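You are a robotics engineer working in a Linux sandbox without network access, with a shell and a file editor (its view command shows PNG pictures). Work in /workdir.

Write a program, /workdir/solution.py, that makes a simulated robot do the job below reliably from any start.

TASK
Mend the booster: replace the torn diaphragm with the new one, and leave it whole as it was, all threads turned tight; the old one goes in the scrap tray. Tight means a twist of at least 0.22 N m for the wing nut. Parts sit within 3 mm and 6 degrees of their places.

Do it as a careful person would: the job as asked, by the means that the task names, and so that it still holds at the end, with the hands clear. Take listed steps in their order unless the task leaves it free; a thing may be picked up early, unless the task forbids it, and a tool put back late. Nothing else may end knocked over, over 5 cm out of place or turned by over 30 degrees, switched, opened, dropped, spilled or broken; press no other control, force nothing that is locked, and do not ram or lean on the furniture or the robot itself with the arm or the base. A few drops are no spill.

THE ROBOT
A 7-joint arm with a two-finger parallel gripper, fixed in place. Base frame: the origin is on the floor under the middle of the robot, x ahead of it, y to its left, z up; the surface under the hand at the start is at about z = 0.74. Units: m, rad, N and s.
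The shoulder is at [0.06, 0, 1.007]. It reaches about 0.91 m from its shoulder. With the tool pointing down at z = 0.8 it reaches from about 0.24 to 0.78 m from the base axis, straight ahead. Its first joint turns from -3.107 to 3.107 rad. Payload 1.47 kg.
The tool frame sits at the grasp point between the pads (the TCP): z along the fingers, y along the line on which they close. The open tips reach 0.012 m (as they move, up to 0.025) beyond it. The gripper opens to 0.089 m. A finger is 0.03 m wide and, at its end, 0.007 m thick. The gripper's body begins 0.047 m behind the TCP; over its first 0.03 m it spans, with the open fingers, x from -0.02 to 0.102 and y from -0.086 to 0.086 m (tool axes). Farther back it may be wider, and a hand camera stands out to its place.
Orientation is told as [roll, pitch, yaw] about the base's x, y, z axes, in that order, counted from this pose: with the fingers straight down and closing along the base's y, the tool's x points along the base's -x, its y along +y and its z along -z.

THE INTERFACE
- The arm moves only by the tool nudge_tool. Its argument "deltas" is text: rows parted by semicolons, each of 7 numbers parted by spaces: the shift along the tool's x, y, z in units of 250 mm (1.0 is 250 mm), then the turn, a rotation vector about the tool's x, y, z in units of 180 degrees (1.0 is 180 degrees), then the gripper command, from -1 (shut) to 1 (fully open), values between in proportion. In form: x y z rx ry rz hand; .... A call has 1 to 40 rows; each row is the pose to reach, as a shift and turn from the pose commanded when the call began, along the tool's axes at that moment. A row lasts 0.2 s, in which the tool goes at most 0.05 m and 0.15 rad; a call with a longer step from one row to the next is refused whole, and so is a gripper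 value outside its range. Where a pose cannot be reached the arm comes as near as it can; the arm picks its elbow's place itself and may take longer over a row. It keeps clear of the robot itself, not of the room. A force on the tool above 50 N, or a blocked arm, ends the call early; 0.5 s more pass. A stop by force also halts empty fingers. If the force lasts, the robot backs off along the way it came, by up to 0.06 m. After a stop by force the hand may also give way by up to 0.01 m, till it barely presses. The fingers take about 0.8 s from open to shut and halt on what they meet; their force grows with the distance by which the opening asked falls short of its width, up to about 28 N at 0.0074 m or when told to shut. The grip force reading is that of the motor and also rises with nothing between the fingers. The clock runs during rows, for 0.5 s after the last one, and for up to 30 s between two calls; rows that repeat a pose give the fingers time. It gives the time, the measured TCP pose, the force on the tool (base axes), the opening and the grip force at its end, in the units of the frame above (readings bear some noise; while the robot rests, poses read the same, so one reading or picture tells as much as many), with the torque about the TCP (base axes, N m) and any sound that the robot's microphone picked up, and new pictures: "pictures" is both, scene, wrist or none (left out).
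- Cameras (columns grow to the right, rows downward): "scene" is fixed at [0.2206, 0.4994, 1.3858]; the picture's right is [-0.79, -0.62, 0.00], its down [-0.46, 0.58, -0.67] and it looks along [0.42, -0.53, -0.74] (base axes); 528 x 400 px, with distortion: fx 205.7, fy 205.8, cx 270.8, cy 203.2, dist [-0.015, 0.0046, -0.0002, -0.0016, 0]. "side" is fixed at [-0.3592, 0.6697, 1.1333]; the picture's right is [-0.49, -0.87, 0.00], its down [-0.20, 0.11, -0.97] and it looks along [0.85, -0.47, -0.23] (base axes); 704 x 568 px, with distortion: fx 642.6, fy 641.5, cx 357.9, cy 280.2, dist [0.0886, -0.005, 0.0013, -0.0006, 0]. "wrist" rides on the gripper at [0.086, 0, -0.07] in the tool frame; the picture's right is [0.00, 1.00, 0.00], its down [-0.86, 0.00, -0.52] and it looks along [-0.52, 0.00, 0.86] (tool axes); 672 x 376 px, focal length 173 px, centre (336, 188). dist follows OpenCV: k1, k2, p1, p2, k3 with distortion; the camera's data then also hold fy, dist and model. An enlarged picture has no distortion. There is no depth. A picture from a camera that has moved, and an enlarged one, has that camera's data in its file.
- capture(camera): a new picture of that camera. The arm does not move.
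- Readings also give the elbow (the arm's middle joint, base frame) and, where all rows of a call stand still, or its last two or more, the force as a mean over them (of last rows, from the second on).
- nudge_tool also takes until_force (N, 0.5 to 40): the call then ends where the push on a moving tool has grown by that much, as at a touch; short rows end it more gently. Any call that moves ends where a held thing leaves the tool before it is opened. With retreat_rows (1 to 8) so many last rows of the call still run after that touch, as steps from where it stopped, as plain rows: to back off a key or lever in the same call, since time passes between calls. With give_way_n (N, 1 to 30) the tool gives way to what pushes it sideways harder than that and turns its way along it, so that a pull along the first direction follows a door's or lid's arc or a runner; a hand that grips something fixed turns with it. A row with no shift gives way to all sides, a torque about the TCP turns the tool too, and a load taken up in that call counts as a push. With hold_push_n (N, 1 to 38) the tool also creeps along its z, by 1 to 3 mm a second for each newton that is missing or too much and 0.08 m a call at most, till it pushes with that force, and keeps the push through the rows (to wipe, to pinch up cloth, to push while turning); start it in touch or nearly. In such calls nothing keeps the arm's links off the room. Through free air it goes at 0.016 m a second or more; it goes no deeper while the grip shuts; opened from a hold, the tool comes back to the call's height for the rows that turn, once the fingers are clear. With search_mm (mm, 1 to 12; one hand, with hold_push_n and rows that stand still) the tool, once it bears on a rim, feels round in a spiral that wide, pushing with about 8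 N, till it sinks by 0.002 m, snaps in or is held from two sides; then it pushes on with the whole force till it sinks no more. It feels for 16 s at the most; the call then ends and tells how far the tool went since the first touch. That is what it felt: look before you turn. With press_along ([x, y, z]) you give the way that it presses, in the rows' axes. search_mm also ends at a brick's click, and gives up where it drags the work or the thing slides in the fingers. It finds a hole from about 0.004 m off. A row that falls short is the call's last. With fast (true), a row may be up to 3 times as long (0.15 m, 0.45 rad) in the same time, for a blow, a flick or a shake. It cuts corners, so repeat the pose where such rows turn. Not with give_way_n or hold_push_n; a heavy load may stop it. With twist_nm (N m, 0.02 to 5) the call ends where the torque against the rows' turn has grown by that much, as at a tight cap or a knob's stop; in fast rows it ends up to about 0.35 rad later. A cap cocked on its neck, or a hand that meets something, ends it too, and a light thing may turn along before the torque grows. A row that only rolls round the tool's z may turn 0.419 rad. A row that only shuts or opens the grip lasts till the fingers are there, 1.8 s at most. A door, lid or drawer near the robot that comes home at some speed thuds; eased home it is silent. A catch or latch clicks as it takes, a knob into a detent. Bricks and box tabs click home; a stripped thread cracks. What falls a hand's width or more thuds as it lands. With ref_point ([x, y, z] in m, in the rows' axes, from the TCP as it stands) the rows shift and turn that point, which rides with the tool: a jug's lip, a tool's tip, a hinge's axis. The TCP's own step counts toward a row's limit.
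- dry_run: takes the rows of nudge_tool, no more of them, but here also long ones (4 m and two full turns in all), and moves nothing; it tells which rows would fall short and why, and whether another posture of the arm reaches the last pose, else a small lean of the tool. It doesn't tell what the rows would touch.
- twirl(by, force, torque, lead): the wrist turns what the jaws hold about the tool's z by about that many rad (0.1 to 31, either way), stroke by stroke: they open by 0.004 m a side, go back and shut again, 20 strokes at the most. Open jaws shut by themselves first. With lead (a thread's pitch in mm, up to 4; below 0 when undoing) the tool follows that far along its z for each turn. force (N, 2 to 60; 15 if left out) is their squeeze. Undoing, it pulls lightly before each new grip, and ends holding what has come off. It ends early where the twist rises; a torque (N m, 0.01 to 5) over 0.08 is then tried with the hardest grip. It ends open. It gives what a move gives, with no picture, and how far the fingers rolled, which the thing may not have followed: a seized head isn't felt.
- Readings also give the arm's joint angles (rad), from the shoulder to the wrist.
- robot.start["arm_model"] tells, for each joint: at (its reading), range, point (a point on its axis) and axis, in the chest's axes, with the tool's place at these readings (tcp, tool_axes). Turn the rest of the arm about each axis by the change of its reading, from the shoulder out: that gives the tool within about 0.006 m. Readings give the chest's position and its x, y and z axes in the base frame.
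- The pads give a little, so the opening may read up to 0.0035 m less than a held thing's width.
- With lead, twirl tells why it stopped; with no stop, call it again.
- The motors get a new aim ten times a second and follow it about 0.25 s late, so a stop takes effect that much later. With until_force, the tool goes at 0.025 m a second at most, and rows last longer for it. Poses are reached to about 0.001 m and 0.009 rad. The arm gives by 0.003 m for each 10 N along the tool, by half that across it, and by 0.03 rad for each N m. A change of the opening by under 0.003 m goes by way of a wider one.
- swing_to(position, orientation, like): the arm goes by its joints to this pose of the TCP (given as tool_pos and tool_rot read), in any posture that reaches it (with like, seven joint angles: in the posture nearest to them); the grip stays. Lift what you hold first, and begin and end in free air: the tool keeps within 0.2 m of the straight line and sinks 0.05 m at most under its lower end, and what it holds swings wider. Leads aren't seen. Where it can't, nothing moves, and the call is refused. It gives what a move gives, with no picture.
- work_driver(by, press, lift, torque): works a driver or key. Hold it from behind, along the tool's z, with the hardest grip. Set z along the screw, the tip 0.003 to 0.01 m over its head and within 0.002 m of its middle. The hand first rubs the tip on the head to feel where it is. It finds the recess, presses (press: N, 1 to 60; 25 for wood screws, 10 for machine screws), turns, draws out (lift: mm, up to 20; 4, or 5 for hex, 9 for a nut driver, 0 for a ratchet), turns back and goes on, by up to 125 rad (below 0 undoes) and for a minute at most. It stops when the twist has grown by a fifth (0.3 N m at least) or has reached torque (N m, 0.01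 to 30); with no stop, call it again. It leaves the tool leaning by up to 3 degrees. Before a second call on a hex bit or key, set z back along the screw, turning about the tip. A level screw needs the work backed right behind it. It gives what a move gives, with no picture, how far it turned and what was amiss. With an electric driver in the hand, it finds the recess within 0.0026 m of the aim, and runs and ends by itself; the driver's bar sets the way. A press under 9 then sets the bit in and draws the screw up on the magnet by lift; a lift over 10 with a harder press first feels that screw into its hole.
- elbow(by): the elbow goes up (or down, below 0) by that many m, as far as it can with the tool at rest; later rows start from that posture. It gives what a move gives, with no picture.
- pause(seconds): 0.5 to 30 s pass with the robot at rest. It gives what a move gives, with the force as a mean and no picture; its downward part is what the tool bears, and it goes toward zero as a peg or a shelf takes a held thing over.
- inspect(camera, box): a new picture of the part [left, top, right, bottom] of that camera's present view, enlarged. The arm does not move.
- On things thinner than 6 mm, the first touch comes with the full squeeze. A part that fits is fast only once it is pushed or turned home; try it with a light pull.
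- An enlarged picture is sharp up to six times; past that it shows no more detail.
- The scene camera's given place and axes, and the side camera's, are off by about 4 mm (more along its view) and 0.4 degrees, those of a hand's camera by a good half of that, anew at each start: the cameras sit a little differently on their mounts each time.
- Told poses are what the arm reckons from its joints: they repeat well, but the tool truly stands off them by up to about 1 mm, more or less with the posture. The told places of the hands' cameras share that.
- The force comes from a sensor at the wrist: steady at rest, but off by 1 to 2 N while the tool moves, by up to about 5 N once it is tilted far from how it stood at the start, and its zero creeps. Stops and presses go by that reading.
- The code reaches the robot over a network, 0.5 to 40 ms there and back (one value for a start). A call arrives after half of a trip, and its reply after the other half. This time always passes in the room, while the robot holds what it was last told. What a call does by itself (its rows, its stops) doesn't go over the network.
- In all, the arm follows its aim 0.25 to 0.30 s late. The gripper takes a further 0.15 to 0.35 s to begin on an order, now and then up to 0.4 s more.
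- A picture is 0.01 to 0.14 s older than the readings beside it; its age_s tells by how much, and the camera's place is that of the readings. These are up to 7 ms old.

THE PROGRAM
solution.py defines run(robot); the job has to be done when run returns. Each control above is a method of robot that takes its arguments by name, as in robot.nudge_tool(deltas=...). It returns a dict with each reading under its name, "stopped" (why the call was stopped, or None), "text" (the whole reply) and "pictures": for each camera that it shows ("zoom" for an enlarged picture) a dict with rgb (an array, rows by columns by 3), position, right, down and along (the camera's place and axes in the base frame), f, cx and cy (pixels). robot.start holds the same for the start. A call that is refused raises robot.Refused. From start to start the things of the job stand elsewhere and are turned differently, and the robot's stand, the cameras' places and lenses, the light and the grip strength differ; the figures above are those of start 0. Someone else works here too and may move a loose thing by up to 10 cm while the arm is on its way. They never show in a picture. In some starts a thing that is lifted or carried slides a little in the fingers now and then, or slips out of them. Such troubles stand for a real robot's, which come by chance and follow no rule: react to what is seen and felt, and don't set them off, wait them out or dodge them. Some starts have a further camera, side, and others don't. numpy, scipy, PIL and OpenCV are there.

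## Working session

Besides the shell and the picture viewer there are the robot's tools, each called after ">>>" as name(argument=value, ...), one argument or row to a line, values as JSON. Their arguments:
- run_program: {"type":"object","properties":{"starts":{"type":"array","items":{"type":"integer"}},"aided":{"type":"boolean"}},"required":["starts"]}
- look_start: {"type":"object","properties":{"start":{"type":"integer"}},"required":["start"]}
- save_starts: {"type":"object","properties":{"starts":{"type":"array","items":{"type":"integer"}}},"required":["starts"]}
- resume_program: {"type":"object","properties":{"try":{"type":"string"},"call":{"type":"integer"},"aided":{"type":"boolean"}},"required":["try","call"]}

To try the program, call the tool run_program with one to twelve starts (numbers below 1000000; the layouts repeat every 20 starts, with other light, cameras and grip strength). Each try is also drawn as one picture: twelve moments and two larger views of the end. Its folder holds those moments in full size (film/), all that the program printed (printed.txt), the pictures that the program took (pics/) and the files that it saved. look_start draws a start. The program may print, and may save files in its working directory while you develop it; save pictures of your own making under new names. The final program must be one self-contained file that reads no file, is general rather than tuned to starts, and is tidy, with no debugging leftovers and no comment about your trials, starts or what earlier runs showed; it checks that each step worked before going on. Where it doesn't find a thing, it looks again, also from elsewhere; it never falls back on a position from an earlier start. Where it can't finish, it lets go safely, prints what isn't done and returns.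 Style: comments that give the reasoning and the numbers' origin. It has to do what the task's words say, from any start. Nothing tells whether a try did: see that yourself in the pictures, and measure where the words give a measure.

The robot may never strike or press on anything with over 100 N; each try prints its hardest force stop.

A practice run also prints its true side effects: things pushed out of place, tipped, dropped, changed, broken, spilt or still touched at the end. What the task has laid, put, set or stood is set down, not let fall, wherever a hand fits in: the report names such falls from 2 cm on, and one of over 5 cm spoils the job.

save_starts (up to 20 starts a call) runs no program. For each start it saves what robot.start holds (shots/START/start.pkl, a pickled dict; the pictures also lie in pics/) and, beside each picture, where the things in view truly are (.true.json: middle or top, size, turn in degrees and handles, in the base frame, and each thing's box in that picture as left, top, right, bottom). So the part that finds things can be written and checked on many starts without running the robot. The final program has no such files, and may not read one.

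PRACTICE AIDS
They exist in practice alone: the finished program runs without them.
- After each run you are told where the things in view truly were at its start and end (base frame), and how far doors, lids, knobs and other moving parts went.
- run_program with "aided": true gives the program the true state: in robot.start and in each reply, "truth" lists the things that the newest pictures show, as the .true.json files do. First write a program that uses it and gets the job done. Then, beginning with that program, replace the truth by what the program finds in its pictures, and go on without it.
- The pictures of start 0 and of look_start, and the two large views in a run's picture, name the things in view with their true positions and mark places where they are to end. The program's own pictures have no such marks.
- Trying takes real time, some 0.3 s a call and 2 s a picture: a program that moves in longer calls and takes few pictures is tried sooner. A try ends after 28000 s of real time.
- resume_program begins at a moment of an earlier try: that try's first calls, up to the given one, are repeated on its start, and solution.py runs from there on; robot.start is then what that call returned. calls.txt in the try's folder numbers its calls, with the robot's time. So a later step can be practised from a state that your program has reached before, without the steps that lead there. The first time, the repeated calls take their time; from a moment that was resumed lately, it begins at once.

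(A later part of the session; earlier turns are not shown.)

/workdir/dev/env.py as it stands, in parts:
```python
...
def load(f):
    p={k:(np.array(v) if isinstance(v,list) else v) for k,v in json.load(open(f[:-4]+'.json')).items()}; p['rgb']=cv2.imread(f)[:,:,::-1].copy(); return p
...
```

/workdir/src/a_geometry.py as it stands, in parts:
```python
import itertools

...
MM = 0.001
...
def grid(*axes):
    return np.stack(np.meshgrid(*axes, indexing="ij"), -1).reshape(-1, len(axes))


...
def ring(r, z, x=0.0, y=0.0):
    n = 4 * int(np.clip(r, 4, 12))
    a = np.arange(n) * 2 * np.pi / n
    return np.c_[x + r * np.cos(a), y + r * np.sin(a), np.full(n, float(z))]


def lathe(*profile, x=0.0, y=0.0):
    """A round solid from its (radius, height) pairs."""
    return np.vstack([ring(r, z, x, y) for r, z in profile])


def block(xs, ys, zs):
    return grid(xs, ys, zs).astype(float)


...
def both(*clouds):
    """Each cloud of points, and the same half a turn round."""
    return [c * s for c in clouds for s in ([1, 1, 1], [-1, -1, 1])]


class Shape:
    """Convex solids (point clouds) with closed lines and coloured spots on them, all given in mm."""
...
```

View /workdir/v/a.png

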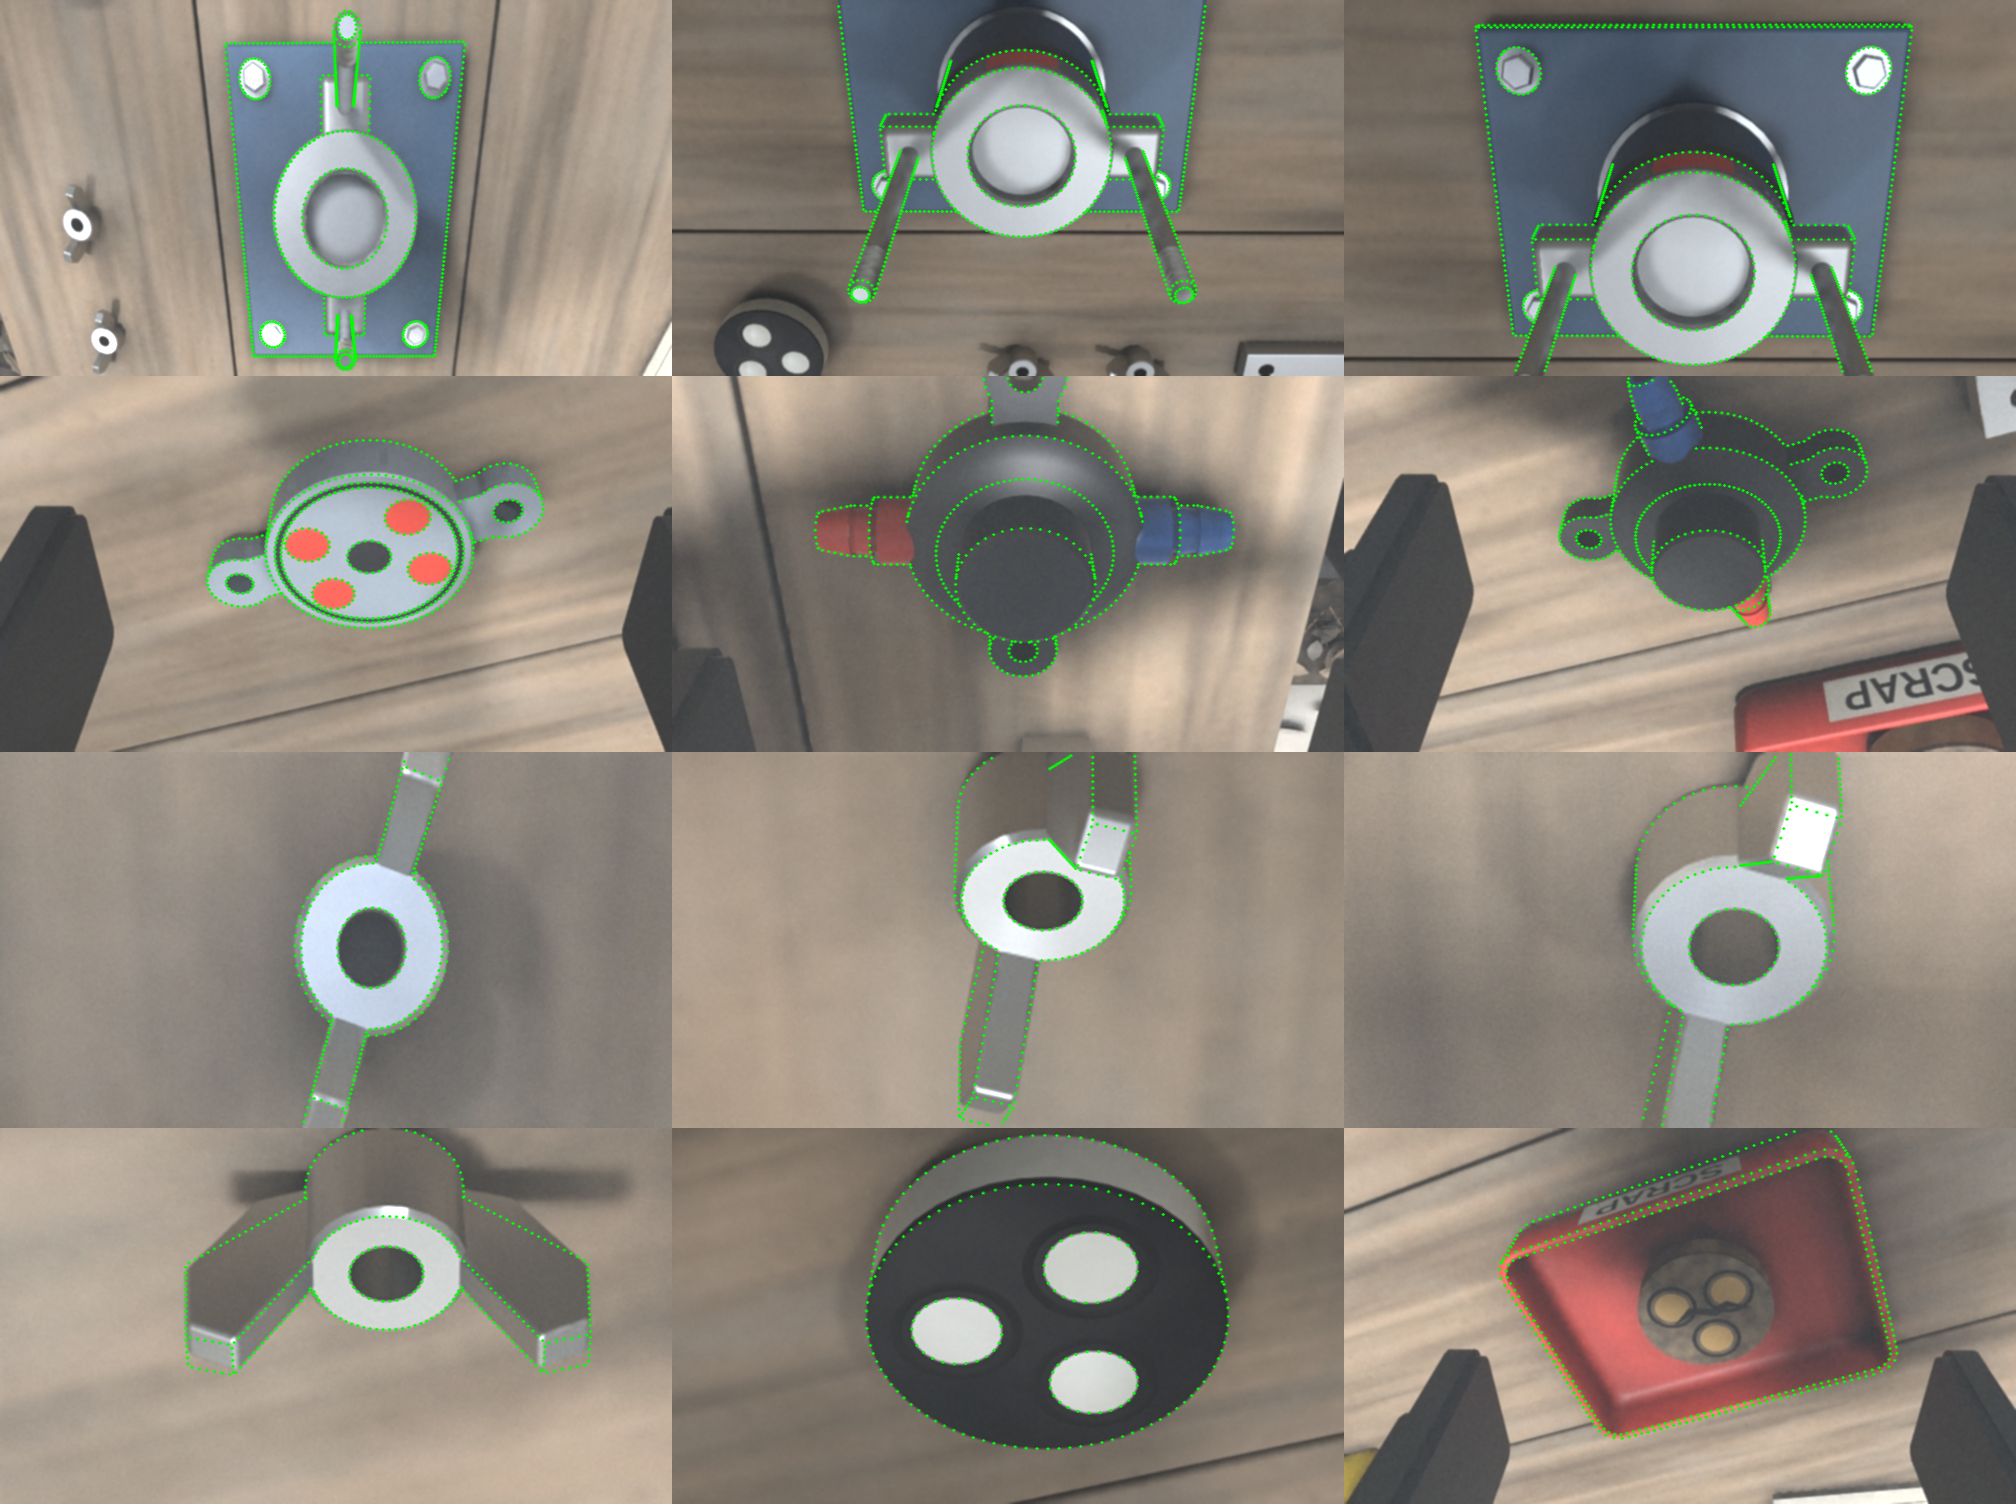

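```bash
cd /workdir && cat > src/b_models.py <<'EOF'
# --------------------------------------------------------------------------------------
# The things and the hand. Sizes (mm) were measured by fitting outlines to close pictures
# taken from several sides. Each thing's origin is the middle of its underside, and its
# x runs along the line of the studs.
# --------------------------------------------------------------------------------------

STUD = 36          # the studs stand this far to either side of the pump's axis
STUD_TOP = 158.8
PISTONS = np.array([(13 * np.cos(a), 13 * np.sin(a)) for a in np.radians([90, 210, 330])])


def lugs(low, high):
    return both(lathe((8.5, low), (8.5, high), x=STUD), block((22, STUD), (-7, 7), (low, high)))


def barb(*profile):
    return lathe(*profile)[:, [0, 2, 1]] + [0, 0, 9.7]


def diaphragm(**looks):
    return Shape([lathe((26, 6.4), (26, 16.6), (25, 17.5), (23, 18)), lathe((16, 0), (16, 6.4))],
                 [ring(6.55, 18, x, y) for x, y in PISTONS], **looks)


def joined(*placed, **looks):
    """One shape from (shape, x, z) triples."""
    return Shape([solid + [x, 0, z] for shape, x, z in placed for solid in shape.solids],
                 [line + [x, 0, z] for shape, x, z in placed for line in shape.lines], **looks)


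BODY = Shape([block((-69.8, 69.8), (-54.8, 54.8), (0, 5.7)), lathe((28.5, 5.7), (28.5, 78.5))]
             + both(*(lathe((7.2, 5.7), (7.2, 7.7), x=57, y=y) for y in (-42, 42)),
                    block((26, 44.7), (-9, 9), (62.8, 75)),
                    lathe((3, 75), (3, STUD_TOP - 1.3), (2, STUD_TOP), x=STUD)),
             [ring(17.1, 78.5)], pitch=2.5)

PISTON_SPOTS = {"light": np.c_[PISTONS, [18] * 3], "dark": np.c_[-1.3 * PISTONS, [18] * 3]}
NEW_DIAPHRAGM = diaphragm(tints=PISTON_SPOTS, contrast=1.0)     # white pistons on black
OLD_DIAPHRAGM = diaphragm(tints=PISTON_SPOTS, contrast=0.15)    # ochre pistons on brown

VALVES = [(x, y, 14) for x in (-13, 13) for y in (-9, 9)]
PLATE = Shape([lathe((26, 0), (26, 14))] + lugs(3, 11),
              both(ring(3.65, 11, STUD)) + [ring(r, 14) for r in (5.55, 22.1, 23.6)]
              + [ring(5.55, z, x, y) for x, y, z in VALVES], tints={"red": VALVES})

HEAD = Shape([lathe((26, 0), (26, 15.7), (23.5, 18.2), (19, 20.9), (14, 22)), lathe((14, 16), (14, 31.8))]
             + lugs(0.6, 8.6) + both(barb((7.6, 22), (7.6, 33.5)), barb((5.7, 33.5), (5.7, 39), (4.3, 46))),
             both(ring(3.65, 8.6, STUD)),
             tints={"red": [(0, y, 12) for y in (31, 36, 41)], "blue": [(0, -y, 12) for y in (31, 36, 41)]})

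BAR = Shape([block((-46.9, 46.9), (-9.9, 9.9), (0, 10))], both(ring(3.85, 10, STUD)))

WING = np.array([(x, y, z) for y in (-1.8, 1.8)
                 for x, z in ((6, 2), (11, 3), (18, 12), (17.4, 20.3), (13.4, 21.3), (6.8, 11.4))])
NUT = Shape([lathe((7.55, 0), (7.55, 10.3), (6.95, 11.4))] + both(WING), [ring(3.4, 11.4)], pitch=1.0)

TRAY = Shape(both(block((-57, 57), (47.5, 50), (0, 24)), block((62.5, 65), (-42, 42), (0, 24)))
             + [block((-62, 62), (-47, 47), (0, 4))], pitch=3,
             tints={"red": np.c_[grid((-48, 0, 48), (-34, 34)), [12] * 6]})
TRAY_FLOOR = 4 * MM

# Heights of the parts' undersides over the bench when the pump is whole.
SEATS = {"diaphragm": 72, "plate": 90, "head": 104, "bar": 136, "nut": 146}
WHOLE_PUMP = joined((BODY, 0, 0), (OLD_DIAPHRAGM, 0, SEATS["diaphragm"]), (PLATE, 0, SEATS["plate"]),
                    (HEAD, 0, SEATS["head"]), (BAR, 0, SEATS["bar"]), pitch=2.5,
                    tints={"blue": [(x, y, 6) for x in (-62, -40, 40, 62) for y in (-28, 28)]
                           + [(x, y, 6) for x in (-30, 0, 30) for y in (-47, 47)]})

# The hand's frame is the tool's, turned upright: z points up, the jaws close along y, and
# the camera stands out on the -x side.
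FLIP = np.diag([-1.0, 1, -1, 1])
OPEN = 0.0888


def tip_reach(opening):
    """How far the fingertips reach beyond the TCP; the fingers swing on links of 55 mm."""
    def swing(width):
        return np.sqrt(0.055 ** 2 - (width / 2 - 0.0089) ** 2)
    return 0.012 + swing(opening) - swing(OPEN)


@functools.lru_cache(None)
def hand_shape(opening_mm, whole):
    """The fingers and the palm, which hide things from the camera; if whole, also the rest of the hand."""
    y, tip, share = opening_mm / 2, -tip_reach(opening_mm * MM) / MM, opening_mm * MM / OPEN
    link = np.vstack([block((-14, 14), (y + 3, y + 19), (tip + 38, tip + 52)),
                      block((-14, 14), (52 + 34 * share,), (37 + 28 * share,)), block((-14, 14), (12, 50), (70,))])
    solids = both(block((-15.5, 15.5), (y, y + 6.5), (tip, tip + 40)),
                  block((-10, 10), (y + 6, y + 14), (tip + 9, tip + 45)), link)
    solids.append(np.vstack([block((-22, 22), (-51, 51), (45,)), block((-37, 37), (-51, 51), (150,))]))
    if whole:
        solids += [block((33, 56), (-25, 25), (80, 116)), block((-110, -75), (-13, 13), (63, 96)),
                   block((-85, -37), (-13, 13), (88, 125)), lathe((45, 150), (45, 260))]
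    return Shape(solids, pitch=6)
EOF
sed -i 's/^import itertools/import functools\nimport itertools/' src/a_geometry.py
cat > dev/m7.py <<'EOF'
import sys,json,glob,os,pickle,time
for _f in ['a_geometry','b_models']: exec(open('src/%s.py'%_f).read())
ims=[]
for s in (0,3,7,12,17,19):
    st=pickle.load(open('shots/%d/start.pkl'%s,'rb')); p=st['pictures']['wrist']; rgb=p['rgb'].astype('f4')
    w=np.median(rgb[335:370,230:440],(0,1)); print(s,w); rgb/=w/w.mean()
    L=np.log(cv2.GaussianBlur(rgb,(0,0),1.2)+5); a=L[...,0]-L[...,1]; b=L[...,1]-L[...,2]
    ims+=[np.clip(rgb[...,::-1]*1.3,0,255).astype('u1'),cv2.applyColorMap(np.clip(a*800+30,0,255).astype('u1'),cv2.COLORMAP_JET),cv2.applyColorMap(np.clip(b*800+30,0,255).astype('u1'),cv2.COLORMAP_JET)]
cv2.imwrite('v/a.png',cv2.resize(np.vstack([np.hstack(ims[i:i+3]) for i in range(0,len(ims),3)]),None,fx=0.8,fy=0.8,interpolation=cv2.INTER_AREA))
EOF
time python3 dev/m7.py
```

```text
0 [114. 108. 105.]
3 [135. 130. 124.]
7 [147. 139. 126.]
12 [154. 149. 137.]
17 [118. 118. 120.]
19 [164. 161. 158.]
real	0m0.948s
user	0m1.333s
sys	0m0.118s
```

View /workdir/v/a.png

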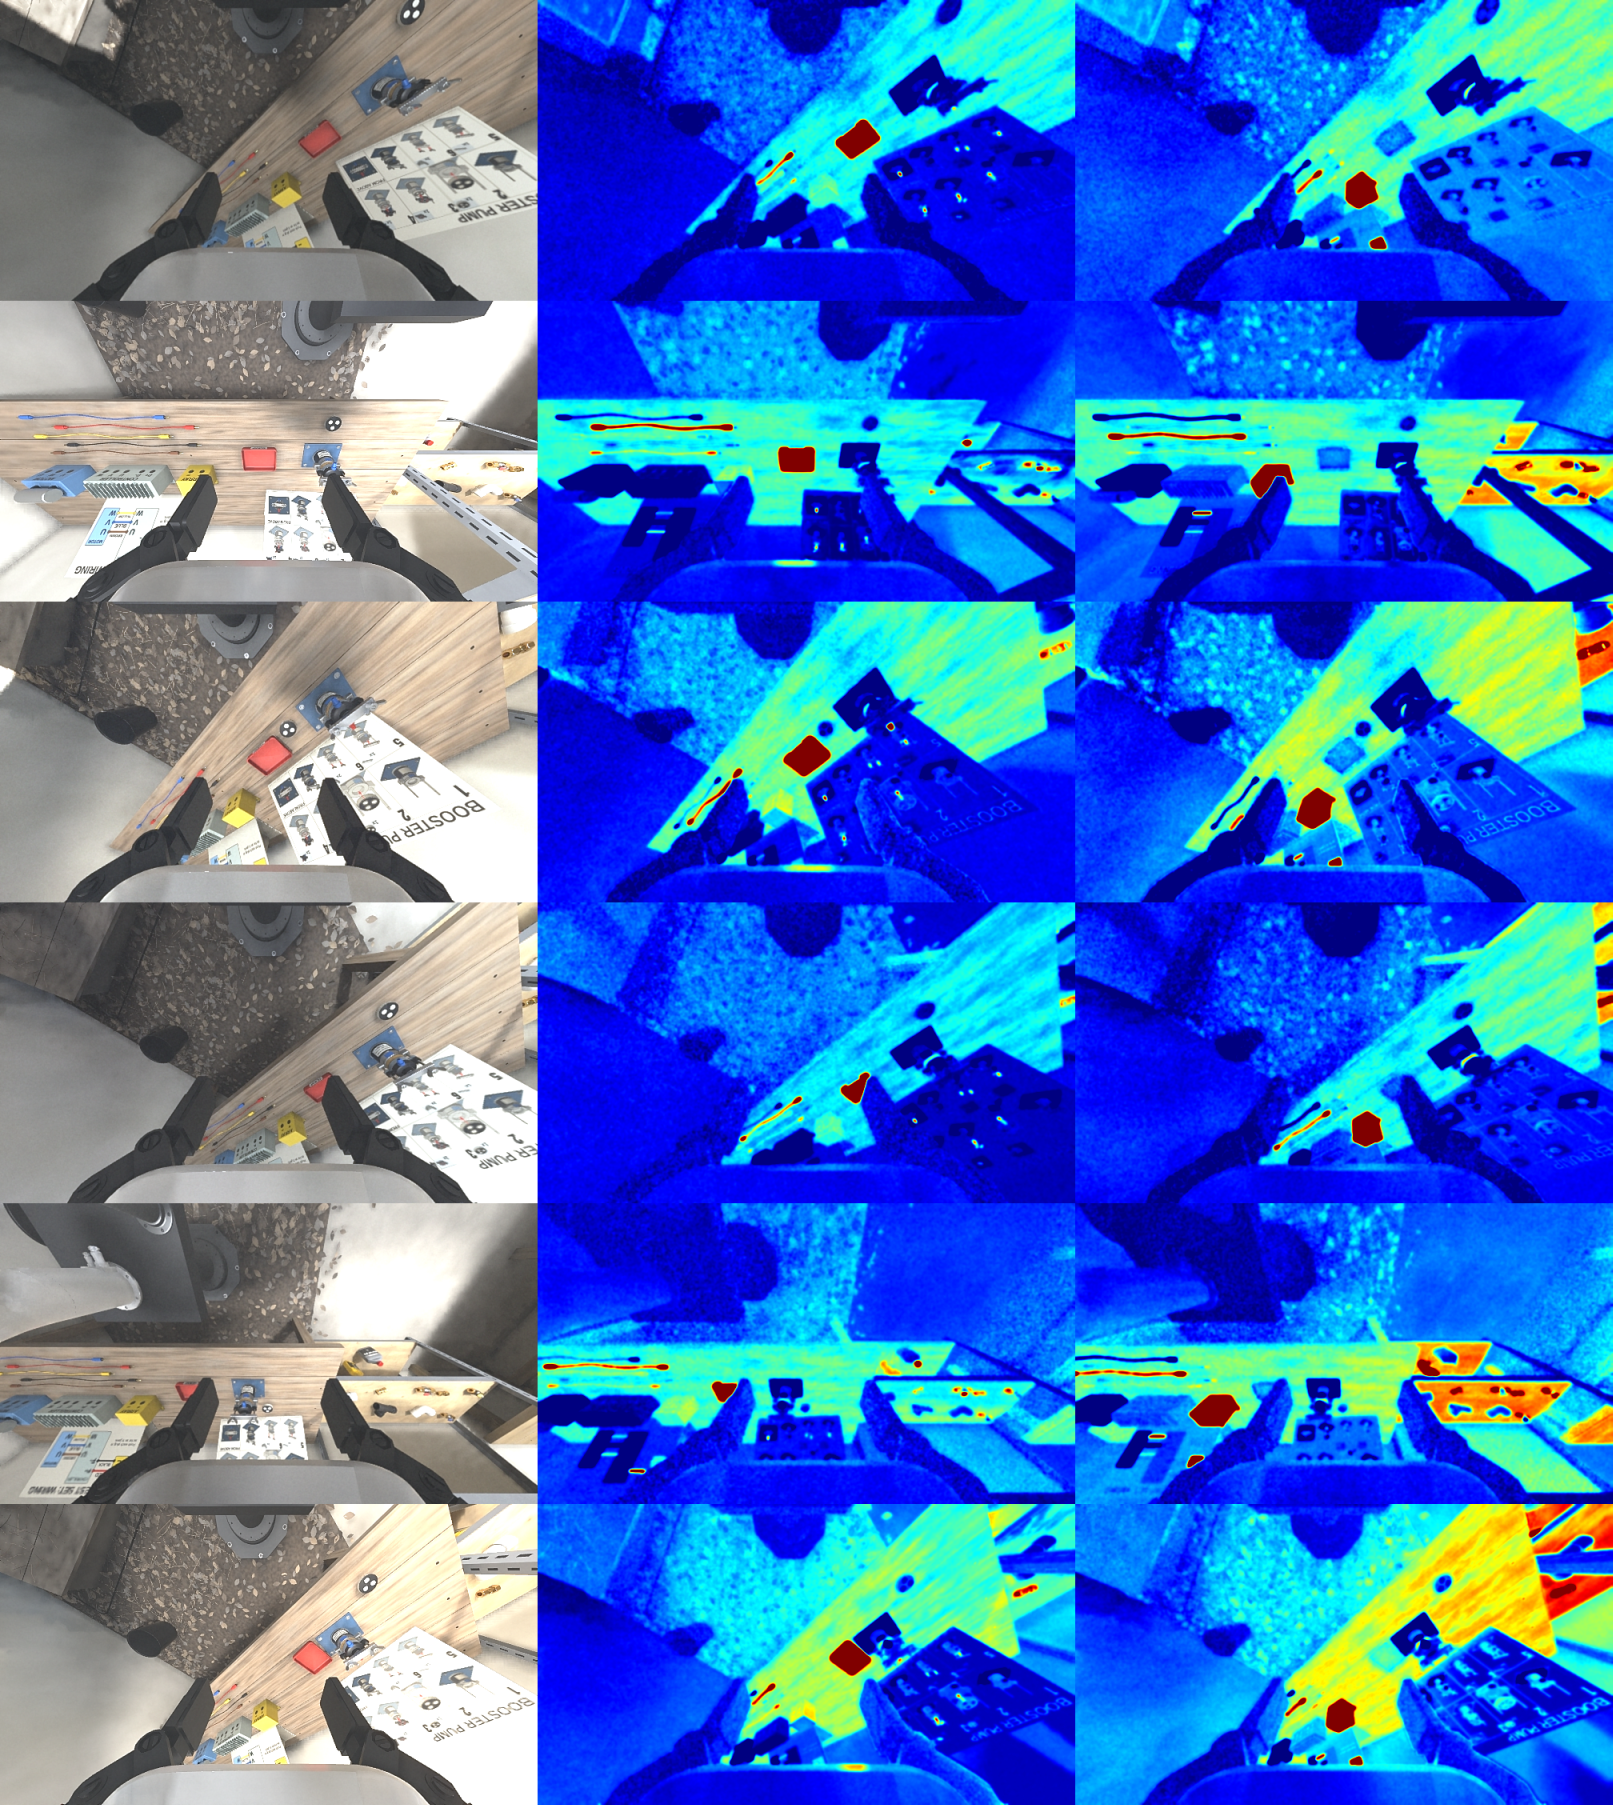

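```bash
cd /workdir && python3 - <<'EOF'
import pickle,numpy as np,json
np.set_printoptions(precision=3,suppress=True,linewidth=200)
st=pickle.load(open('shots/0/start.pkl','rb'))
print([k for k in st]); print(st['arm_model']); print(st['text'][:1500])
for s in range(20):
    st=pickle.load(open('shots/%d/start.pkl'%s,'rb'))
    th={}
    import glob
    for f in glob.glob('shots/%d/pics/*.true.json'%s):
        for t in json.load(open(f))['things']: th[t['name']]=t
    sh=np.array(st['chest position'])+[0.06,0,0]
    d=lambda n:np.hypot(*(np.array((th[n].get('centre') or th[n]['top']))-sh)[:2]) if n in th else np.nan
    print(s,st['chest position'],st['tool_pos'],st['joint angles'],'pump %.3f tray %.3f dia %.3f'%(d('clamp bar'),d('scrap'),d('diaphragm')),list(st['pictures']))
EOF
grep -h "joints allow" -r runs/00*/printed.txt | head -3
```

```text
['stopped', 'text', 'time', 'tool_pos', 'tool_rot', 'force', 'wrist_torque', 'opening', 'finger_force', 'joint angles', 'elbow', 'chest position', 'chest axes', 'pictures', 'arm_model']
{'at': [1.19206, -0.70075, -0.6901, 1.93103, -0.4304, 1.76872, -2.60351], 'range': [[-3.05433, 3.05433], [-2.02458, 2.05949], [-3.05433, 3.05433], [-0.05236, 3.15905], [-3.05433, 3.05433], [-1.65806, 3.10669], [-3.05433, 3.05433]], 'point': [[0.06, 0.0, 0.0], [0.06, 0.0, 0.0], [-0.0099, -0.1755, 0.224], [0.0326, -0.1591, 0.2501], [0.3257, -0.0216, 0.3862], [0.3257, -0.0216, 0.3862], [0.3908, 0.0175, 0.2891]], 'axis': [[0.0, 0.0, 1.0], [-0.9291, 0.3697, 0.0], [-0.2384, -0.5991, 0.7644], [-0.5366, 0.7373, 0.4105], [0.8416, 0.5034, 0.1959], [-0.5136, 0.858, 0.0015], [-0.0015, 0.0009, -1.0]], 'slides': [False, False, False, False, False, False, False], 'tcp': [0.3905, 0.0176, 0.1393], 'tool_axes': [[-1.0, -0.0012, 0.0015], [-0.0012, 1.0, 0.0009],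 [-0.0015, 0.0009, -1.0]]}
time: 0.0
tool_pos: [0.3905, 0.0176, 1.1463]
tool_rot: [0.002, 0.002, 0.002]
force: [0.0, 0.0, 0.0]
wrist_torque: [0.0, 0.0, 0.0]
opening: 0.0888
finger_force: 0.1
joint angles: [1.192, -0.702, -0.689, 1.93, -0.431, 1.768, -2.604]
elbow: [0.033, -0.1591, 1.257]
chest position: [-0.0, 0.0001, 1.0069]
chest axes: [[1.0, 0.0002, 0.0], [-0.0002, 1.0, 0.0], [0.0, 0.0, 1.0]]
0 [-0.0, 0.0001, 1.0069] [0.3905, 0.0176, 1.1463] [1.192, -0.702, -0.689, 1.93, -0.431, 1.768, -2.604] pump 0.474 tray 0.522 dia 0.382 ['scene', 'wrist', 'side']
1 [-0.0, 0.0002, 1.007] [0.3976, 0.093, 1.0834] [1.22, -0.609, -0.682, 2.105, -0.37, 1.536, -2.494] pump 0.574 tray 0.615 dia 0.511 ['scene', 'wrist', 'side']
2 [0.0001, -0.0, 1.007] [0.4746, 0.245, 1.1344] [0.374, 0.04, 0.166, 1.513, -0.007, 1.587, -2.602] pump 0.524 tray 0.568 dia 0.480 ['scene', 'wrist', 'side']
3 [-0.0, 0.0, 1.0069] [0.3522, -0.301, 1.1282] [-0.412, -0.192, -0.339, 1.77, -0.063, 1.552, 2.398] pump 0.515 tray 0.617 dia 0.381 ['scene', 'wrist', 'side']
4 [-0.0002, 0.0001, 1.0071] [0.3801, -0.0854, 1.1161] [-1.566, -0.853, 0.757, 2.023, 0.56, 1.777, 2.26] pump 0.564 tray 0.660 dia 0.470 ['scene', 'wrist', 'side']
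5 [-0.0, 0.0001, 1.007] [0.4348, -0.0806, 1.085] [-1.618, -0.763, 0.942, 1.984, 0.597, 1.653, 2.361] pump 0.476 tray 0.567 dia 0.340 ['scene', 'wrist', 'side']
6 [0.0001, -0.0, 1.0069] [0.1491, 0.3313, 1.1798] [1.309, -0.38, 0.0, 1.799, 0.0, 1.721, -1.834] pump 0.476 tray 0.567 dia 0.574 ['scene', 'wrist', 'side']
7 [0.0001, 0.0001, 1.0071] [0.3641, 0.1968, 1.0862] [1.018, -0.422, -0.347, 2.082, -0.141, 1.461, -2.428] pump 0.474 tray 0.522 dia 0.458 ['scene', 'wrist', 'side']
8 [-0.0, -0.0, 1.0068] [0.4081, 0.0656, 1.1431] [1.157, -0.541, -0.667, 1.897, -0.325, 1.682, -2.613] pump 0.583 tray 0.679 dia 0.453 ['scene', 'wrist', 'side']
9 [-0.0, 0.0001, 1.007] [0.3811, -0.0395, 1.0887] [-1.396, -0.899, 0.757, 2.129, 0.581, 1.726, 2.382] pump 0.523 tray 0.588 dia 0.396 ['scene', 'wrist', 'side']
10 [0.0001, 0.0, 1.0073] [0.3882, -0.0478, 1.098] [-1.419, -0.857, 0.77, 2.082, 0.56, 1.726, 2.384] pump 0.626 tray 0.699 dia 0.692 ['scene', 'wrist', 'side']
11 [0.0003, 0.0002, 1.007] [0.0633, 0.3551, 1.0944] [1.55, -0.412, 0.009, 2.077, 0.003, 1.477, -1.583] pump 0.474 tray 0.521 dia 0.378 ['scene', 'wrist', 'side']
12 [-0.0, 0.0001, 1.0072] [0.3816, 0.0143, 1.0957] [-1.485, -1.096, 0.775, 2.082, 0.721, 1.908, 2.356] pump 0.626 tray 0.699 dia 0.502 ['scene', 'wrist', 'side']
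13 [-0.0001, 0.0001, 1.007] [0.3757, 0.0754, 1.1089] [1.223, -0.703, -0.639, 2.084, -0.396, 1.649, -2.466] pump 0.605 tray 0.660 dia 0.625 ['scene', 'wrist', 'side']
14 [0.0002, -0.0, 1.007] [0.3374, 0.3825, 1.1483] [0.895, 0.021, 0.049, 1.496, -0.002, 1.625, -2.197] pump 0.526 tray 0.610 dia 0.412 ['scene', 'wrist', 'side']
15 [-0.0001, 0.0, 1.0069] [0.0445, 0.4231, 1.1445] [1.583, -0.152, 0.021, 1.696, 0.003, 1.599, -1.538] pump 0.574 tray 0.615 dia 0.670 ['scene', 'wrist', 'side']
16 [0.0, -0.0001, 1.0071] [0.4679, 0.2573, 1.1393] [0.405, 0.049, 0.164, 1.489, -0.007, 1.604, -2.571] pump 0.590 tray 0.566 dia 0.667 ['scene', 'wrist', 'side']
17 [-0.0001, 0.0002, 1.0069] [0.1008, 0.4396, 1.1143] [1.464, -0.113, 0.012, 1.744, 0.002, 1.513, -1.665] pump 0.535 tray 0.429 dia 0.682 ['scene', 'wrist', 'side']
18 [0.0, -0.0001, 1.007] [0.2214, 0.4068, 1.1745] [1.176, -0.075, 0.016, 1.525, 0.002, 1.689, -1.95] pump 0.523 tray 0.588 dia 0.576 ['scene', 'wrist', 'side']
19 [0.0, -0.0002, 1.0071] [0.3809, 0.101, 1.149] [1.304, -0.613, -0.641, 1.918, -0.356, 1.728, -2.443] pump 0.576 tray 0.605 dia 0.484 ['scene', 'wrist', 'side']
##  time: 4.0 | tool_pos: [0.3375, 0.3365, 0.9961] | tool_rot: [-0.003, 0.0, 0.785] | force: [0.1, -0.2, 0.1] | wrist_torque: [0.04, 0.01, 0.0] | opening: 0.0888 | finger_force: 0.1 | joint angles: [1.625, -0.173, -0.696, 2.098, -0.124, 1.18, -2.944] | elbow: [0.0939, -0.0089, 1.3028] | joints allow a turn about the tool's z of: [6.109, -0.873] | chest position: [-0.0, 0.0001, 1.0069] | chest axes: [[1.0, 0.0, 0.0], [0.0, 1.0, 0.0], [0.0, 0.0, 1.0]]
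##  time: 9.3 | tool_pos: [0.3908, 0.3904, 0.997] | tool_rot: [0.0, 0.541, 0.785] | force: [0.9, 0.7, 0.1] | wrist_torque: [-0.08, 0.1, -0.03] | opening: 0.0888 | finger_force: 0.0 | joint angles: [0.721, 0.689, 0.234, 0.981, -0.075, 2.021, -2.998] | elbow: [0.2218, 0.158, 1.201] | joints allow a turn about the tool's z of: [6.283, -0.175] | chest position: [-0.0, 0.0001, 1.0069] | chest axes: [[1.0, 0.0, 0.0], [0.0, 1.0, 0.0], [0.0, 0.0, 1.0]]
##  time: 14.0 | tool_pos: [0.3, 0.2994, 0.9423] | tool_rot: [0.0, -0.602, 0.787] | force: [-0.8, -0.5, 0.0] | wrist_torque: [0.06, -0.1, 0.0] | opening: 0.0888 | finger_force: 0.1 | joint angles: [0.948, -0.6, -0.089, 2.904, -0.374, 0.25, -2.735] | elbow: [-0.0071, -0.1021, 1.2781] | joints allow a turn about the tool's z of: [4.712, -0.873] | chest position: [-0.0, 0.0001, 1.0069] | chest axes: [[1.0, 0.0, 0.0], [0.0, 1.0, 0.0], [0.0, 0.0, 1.0]]
```

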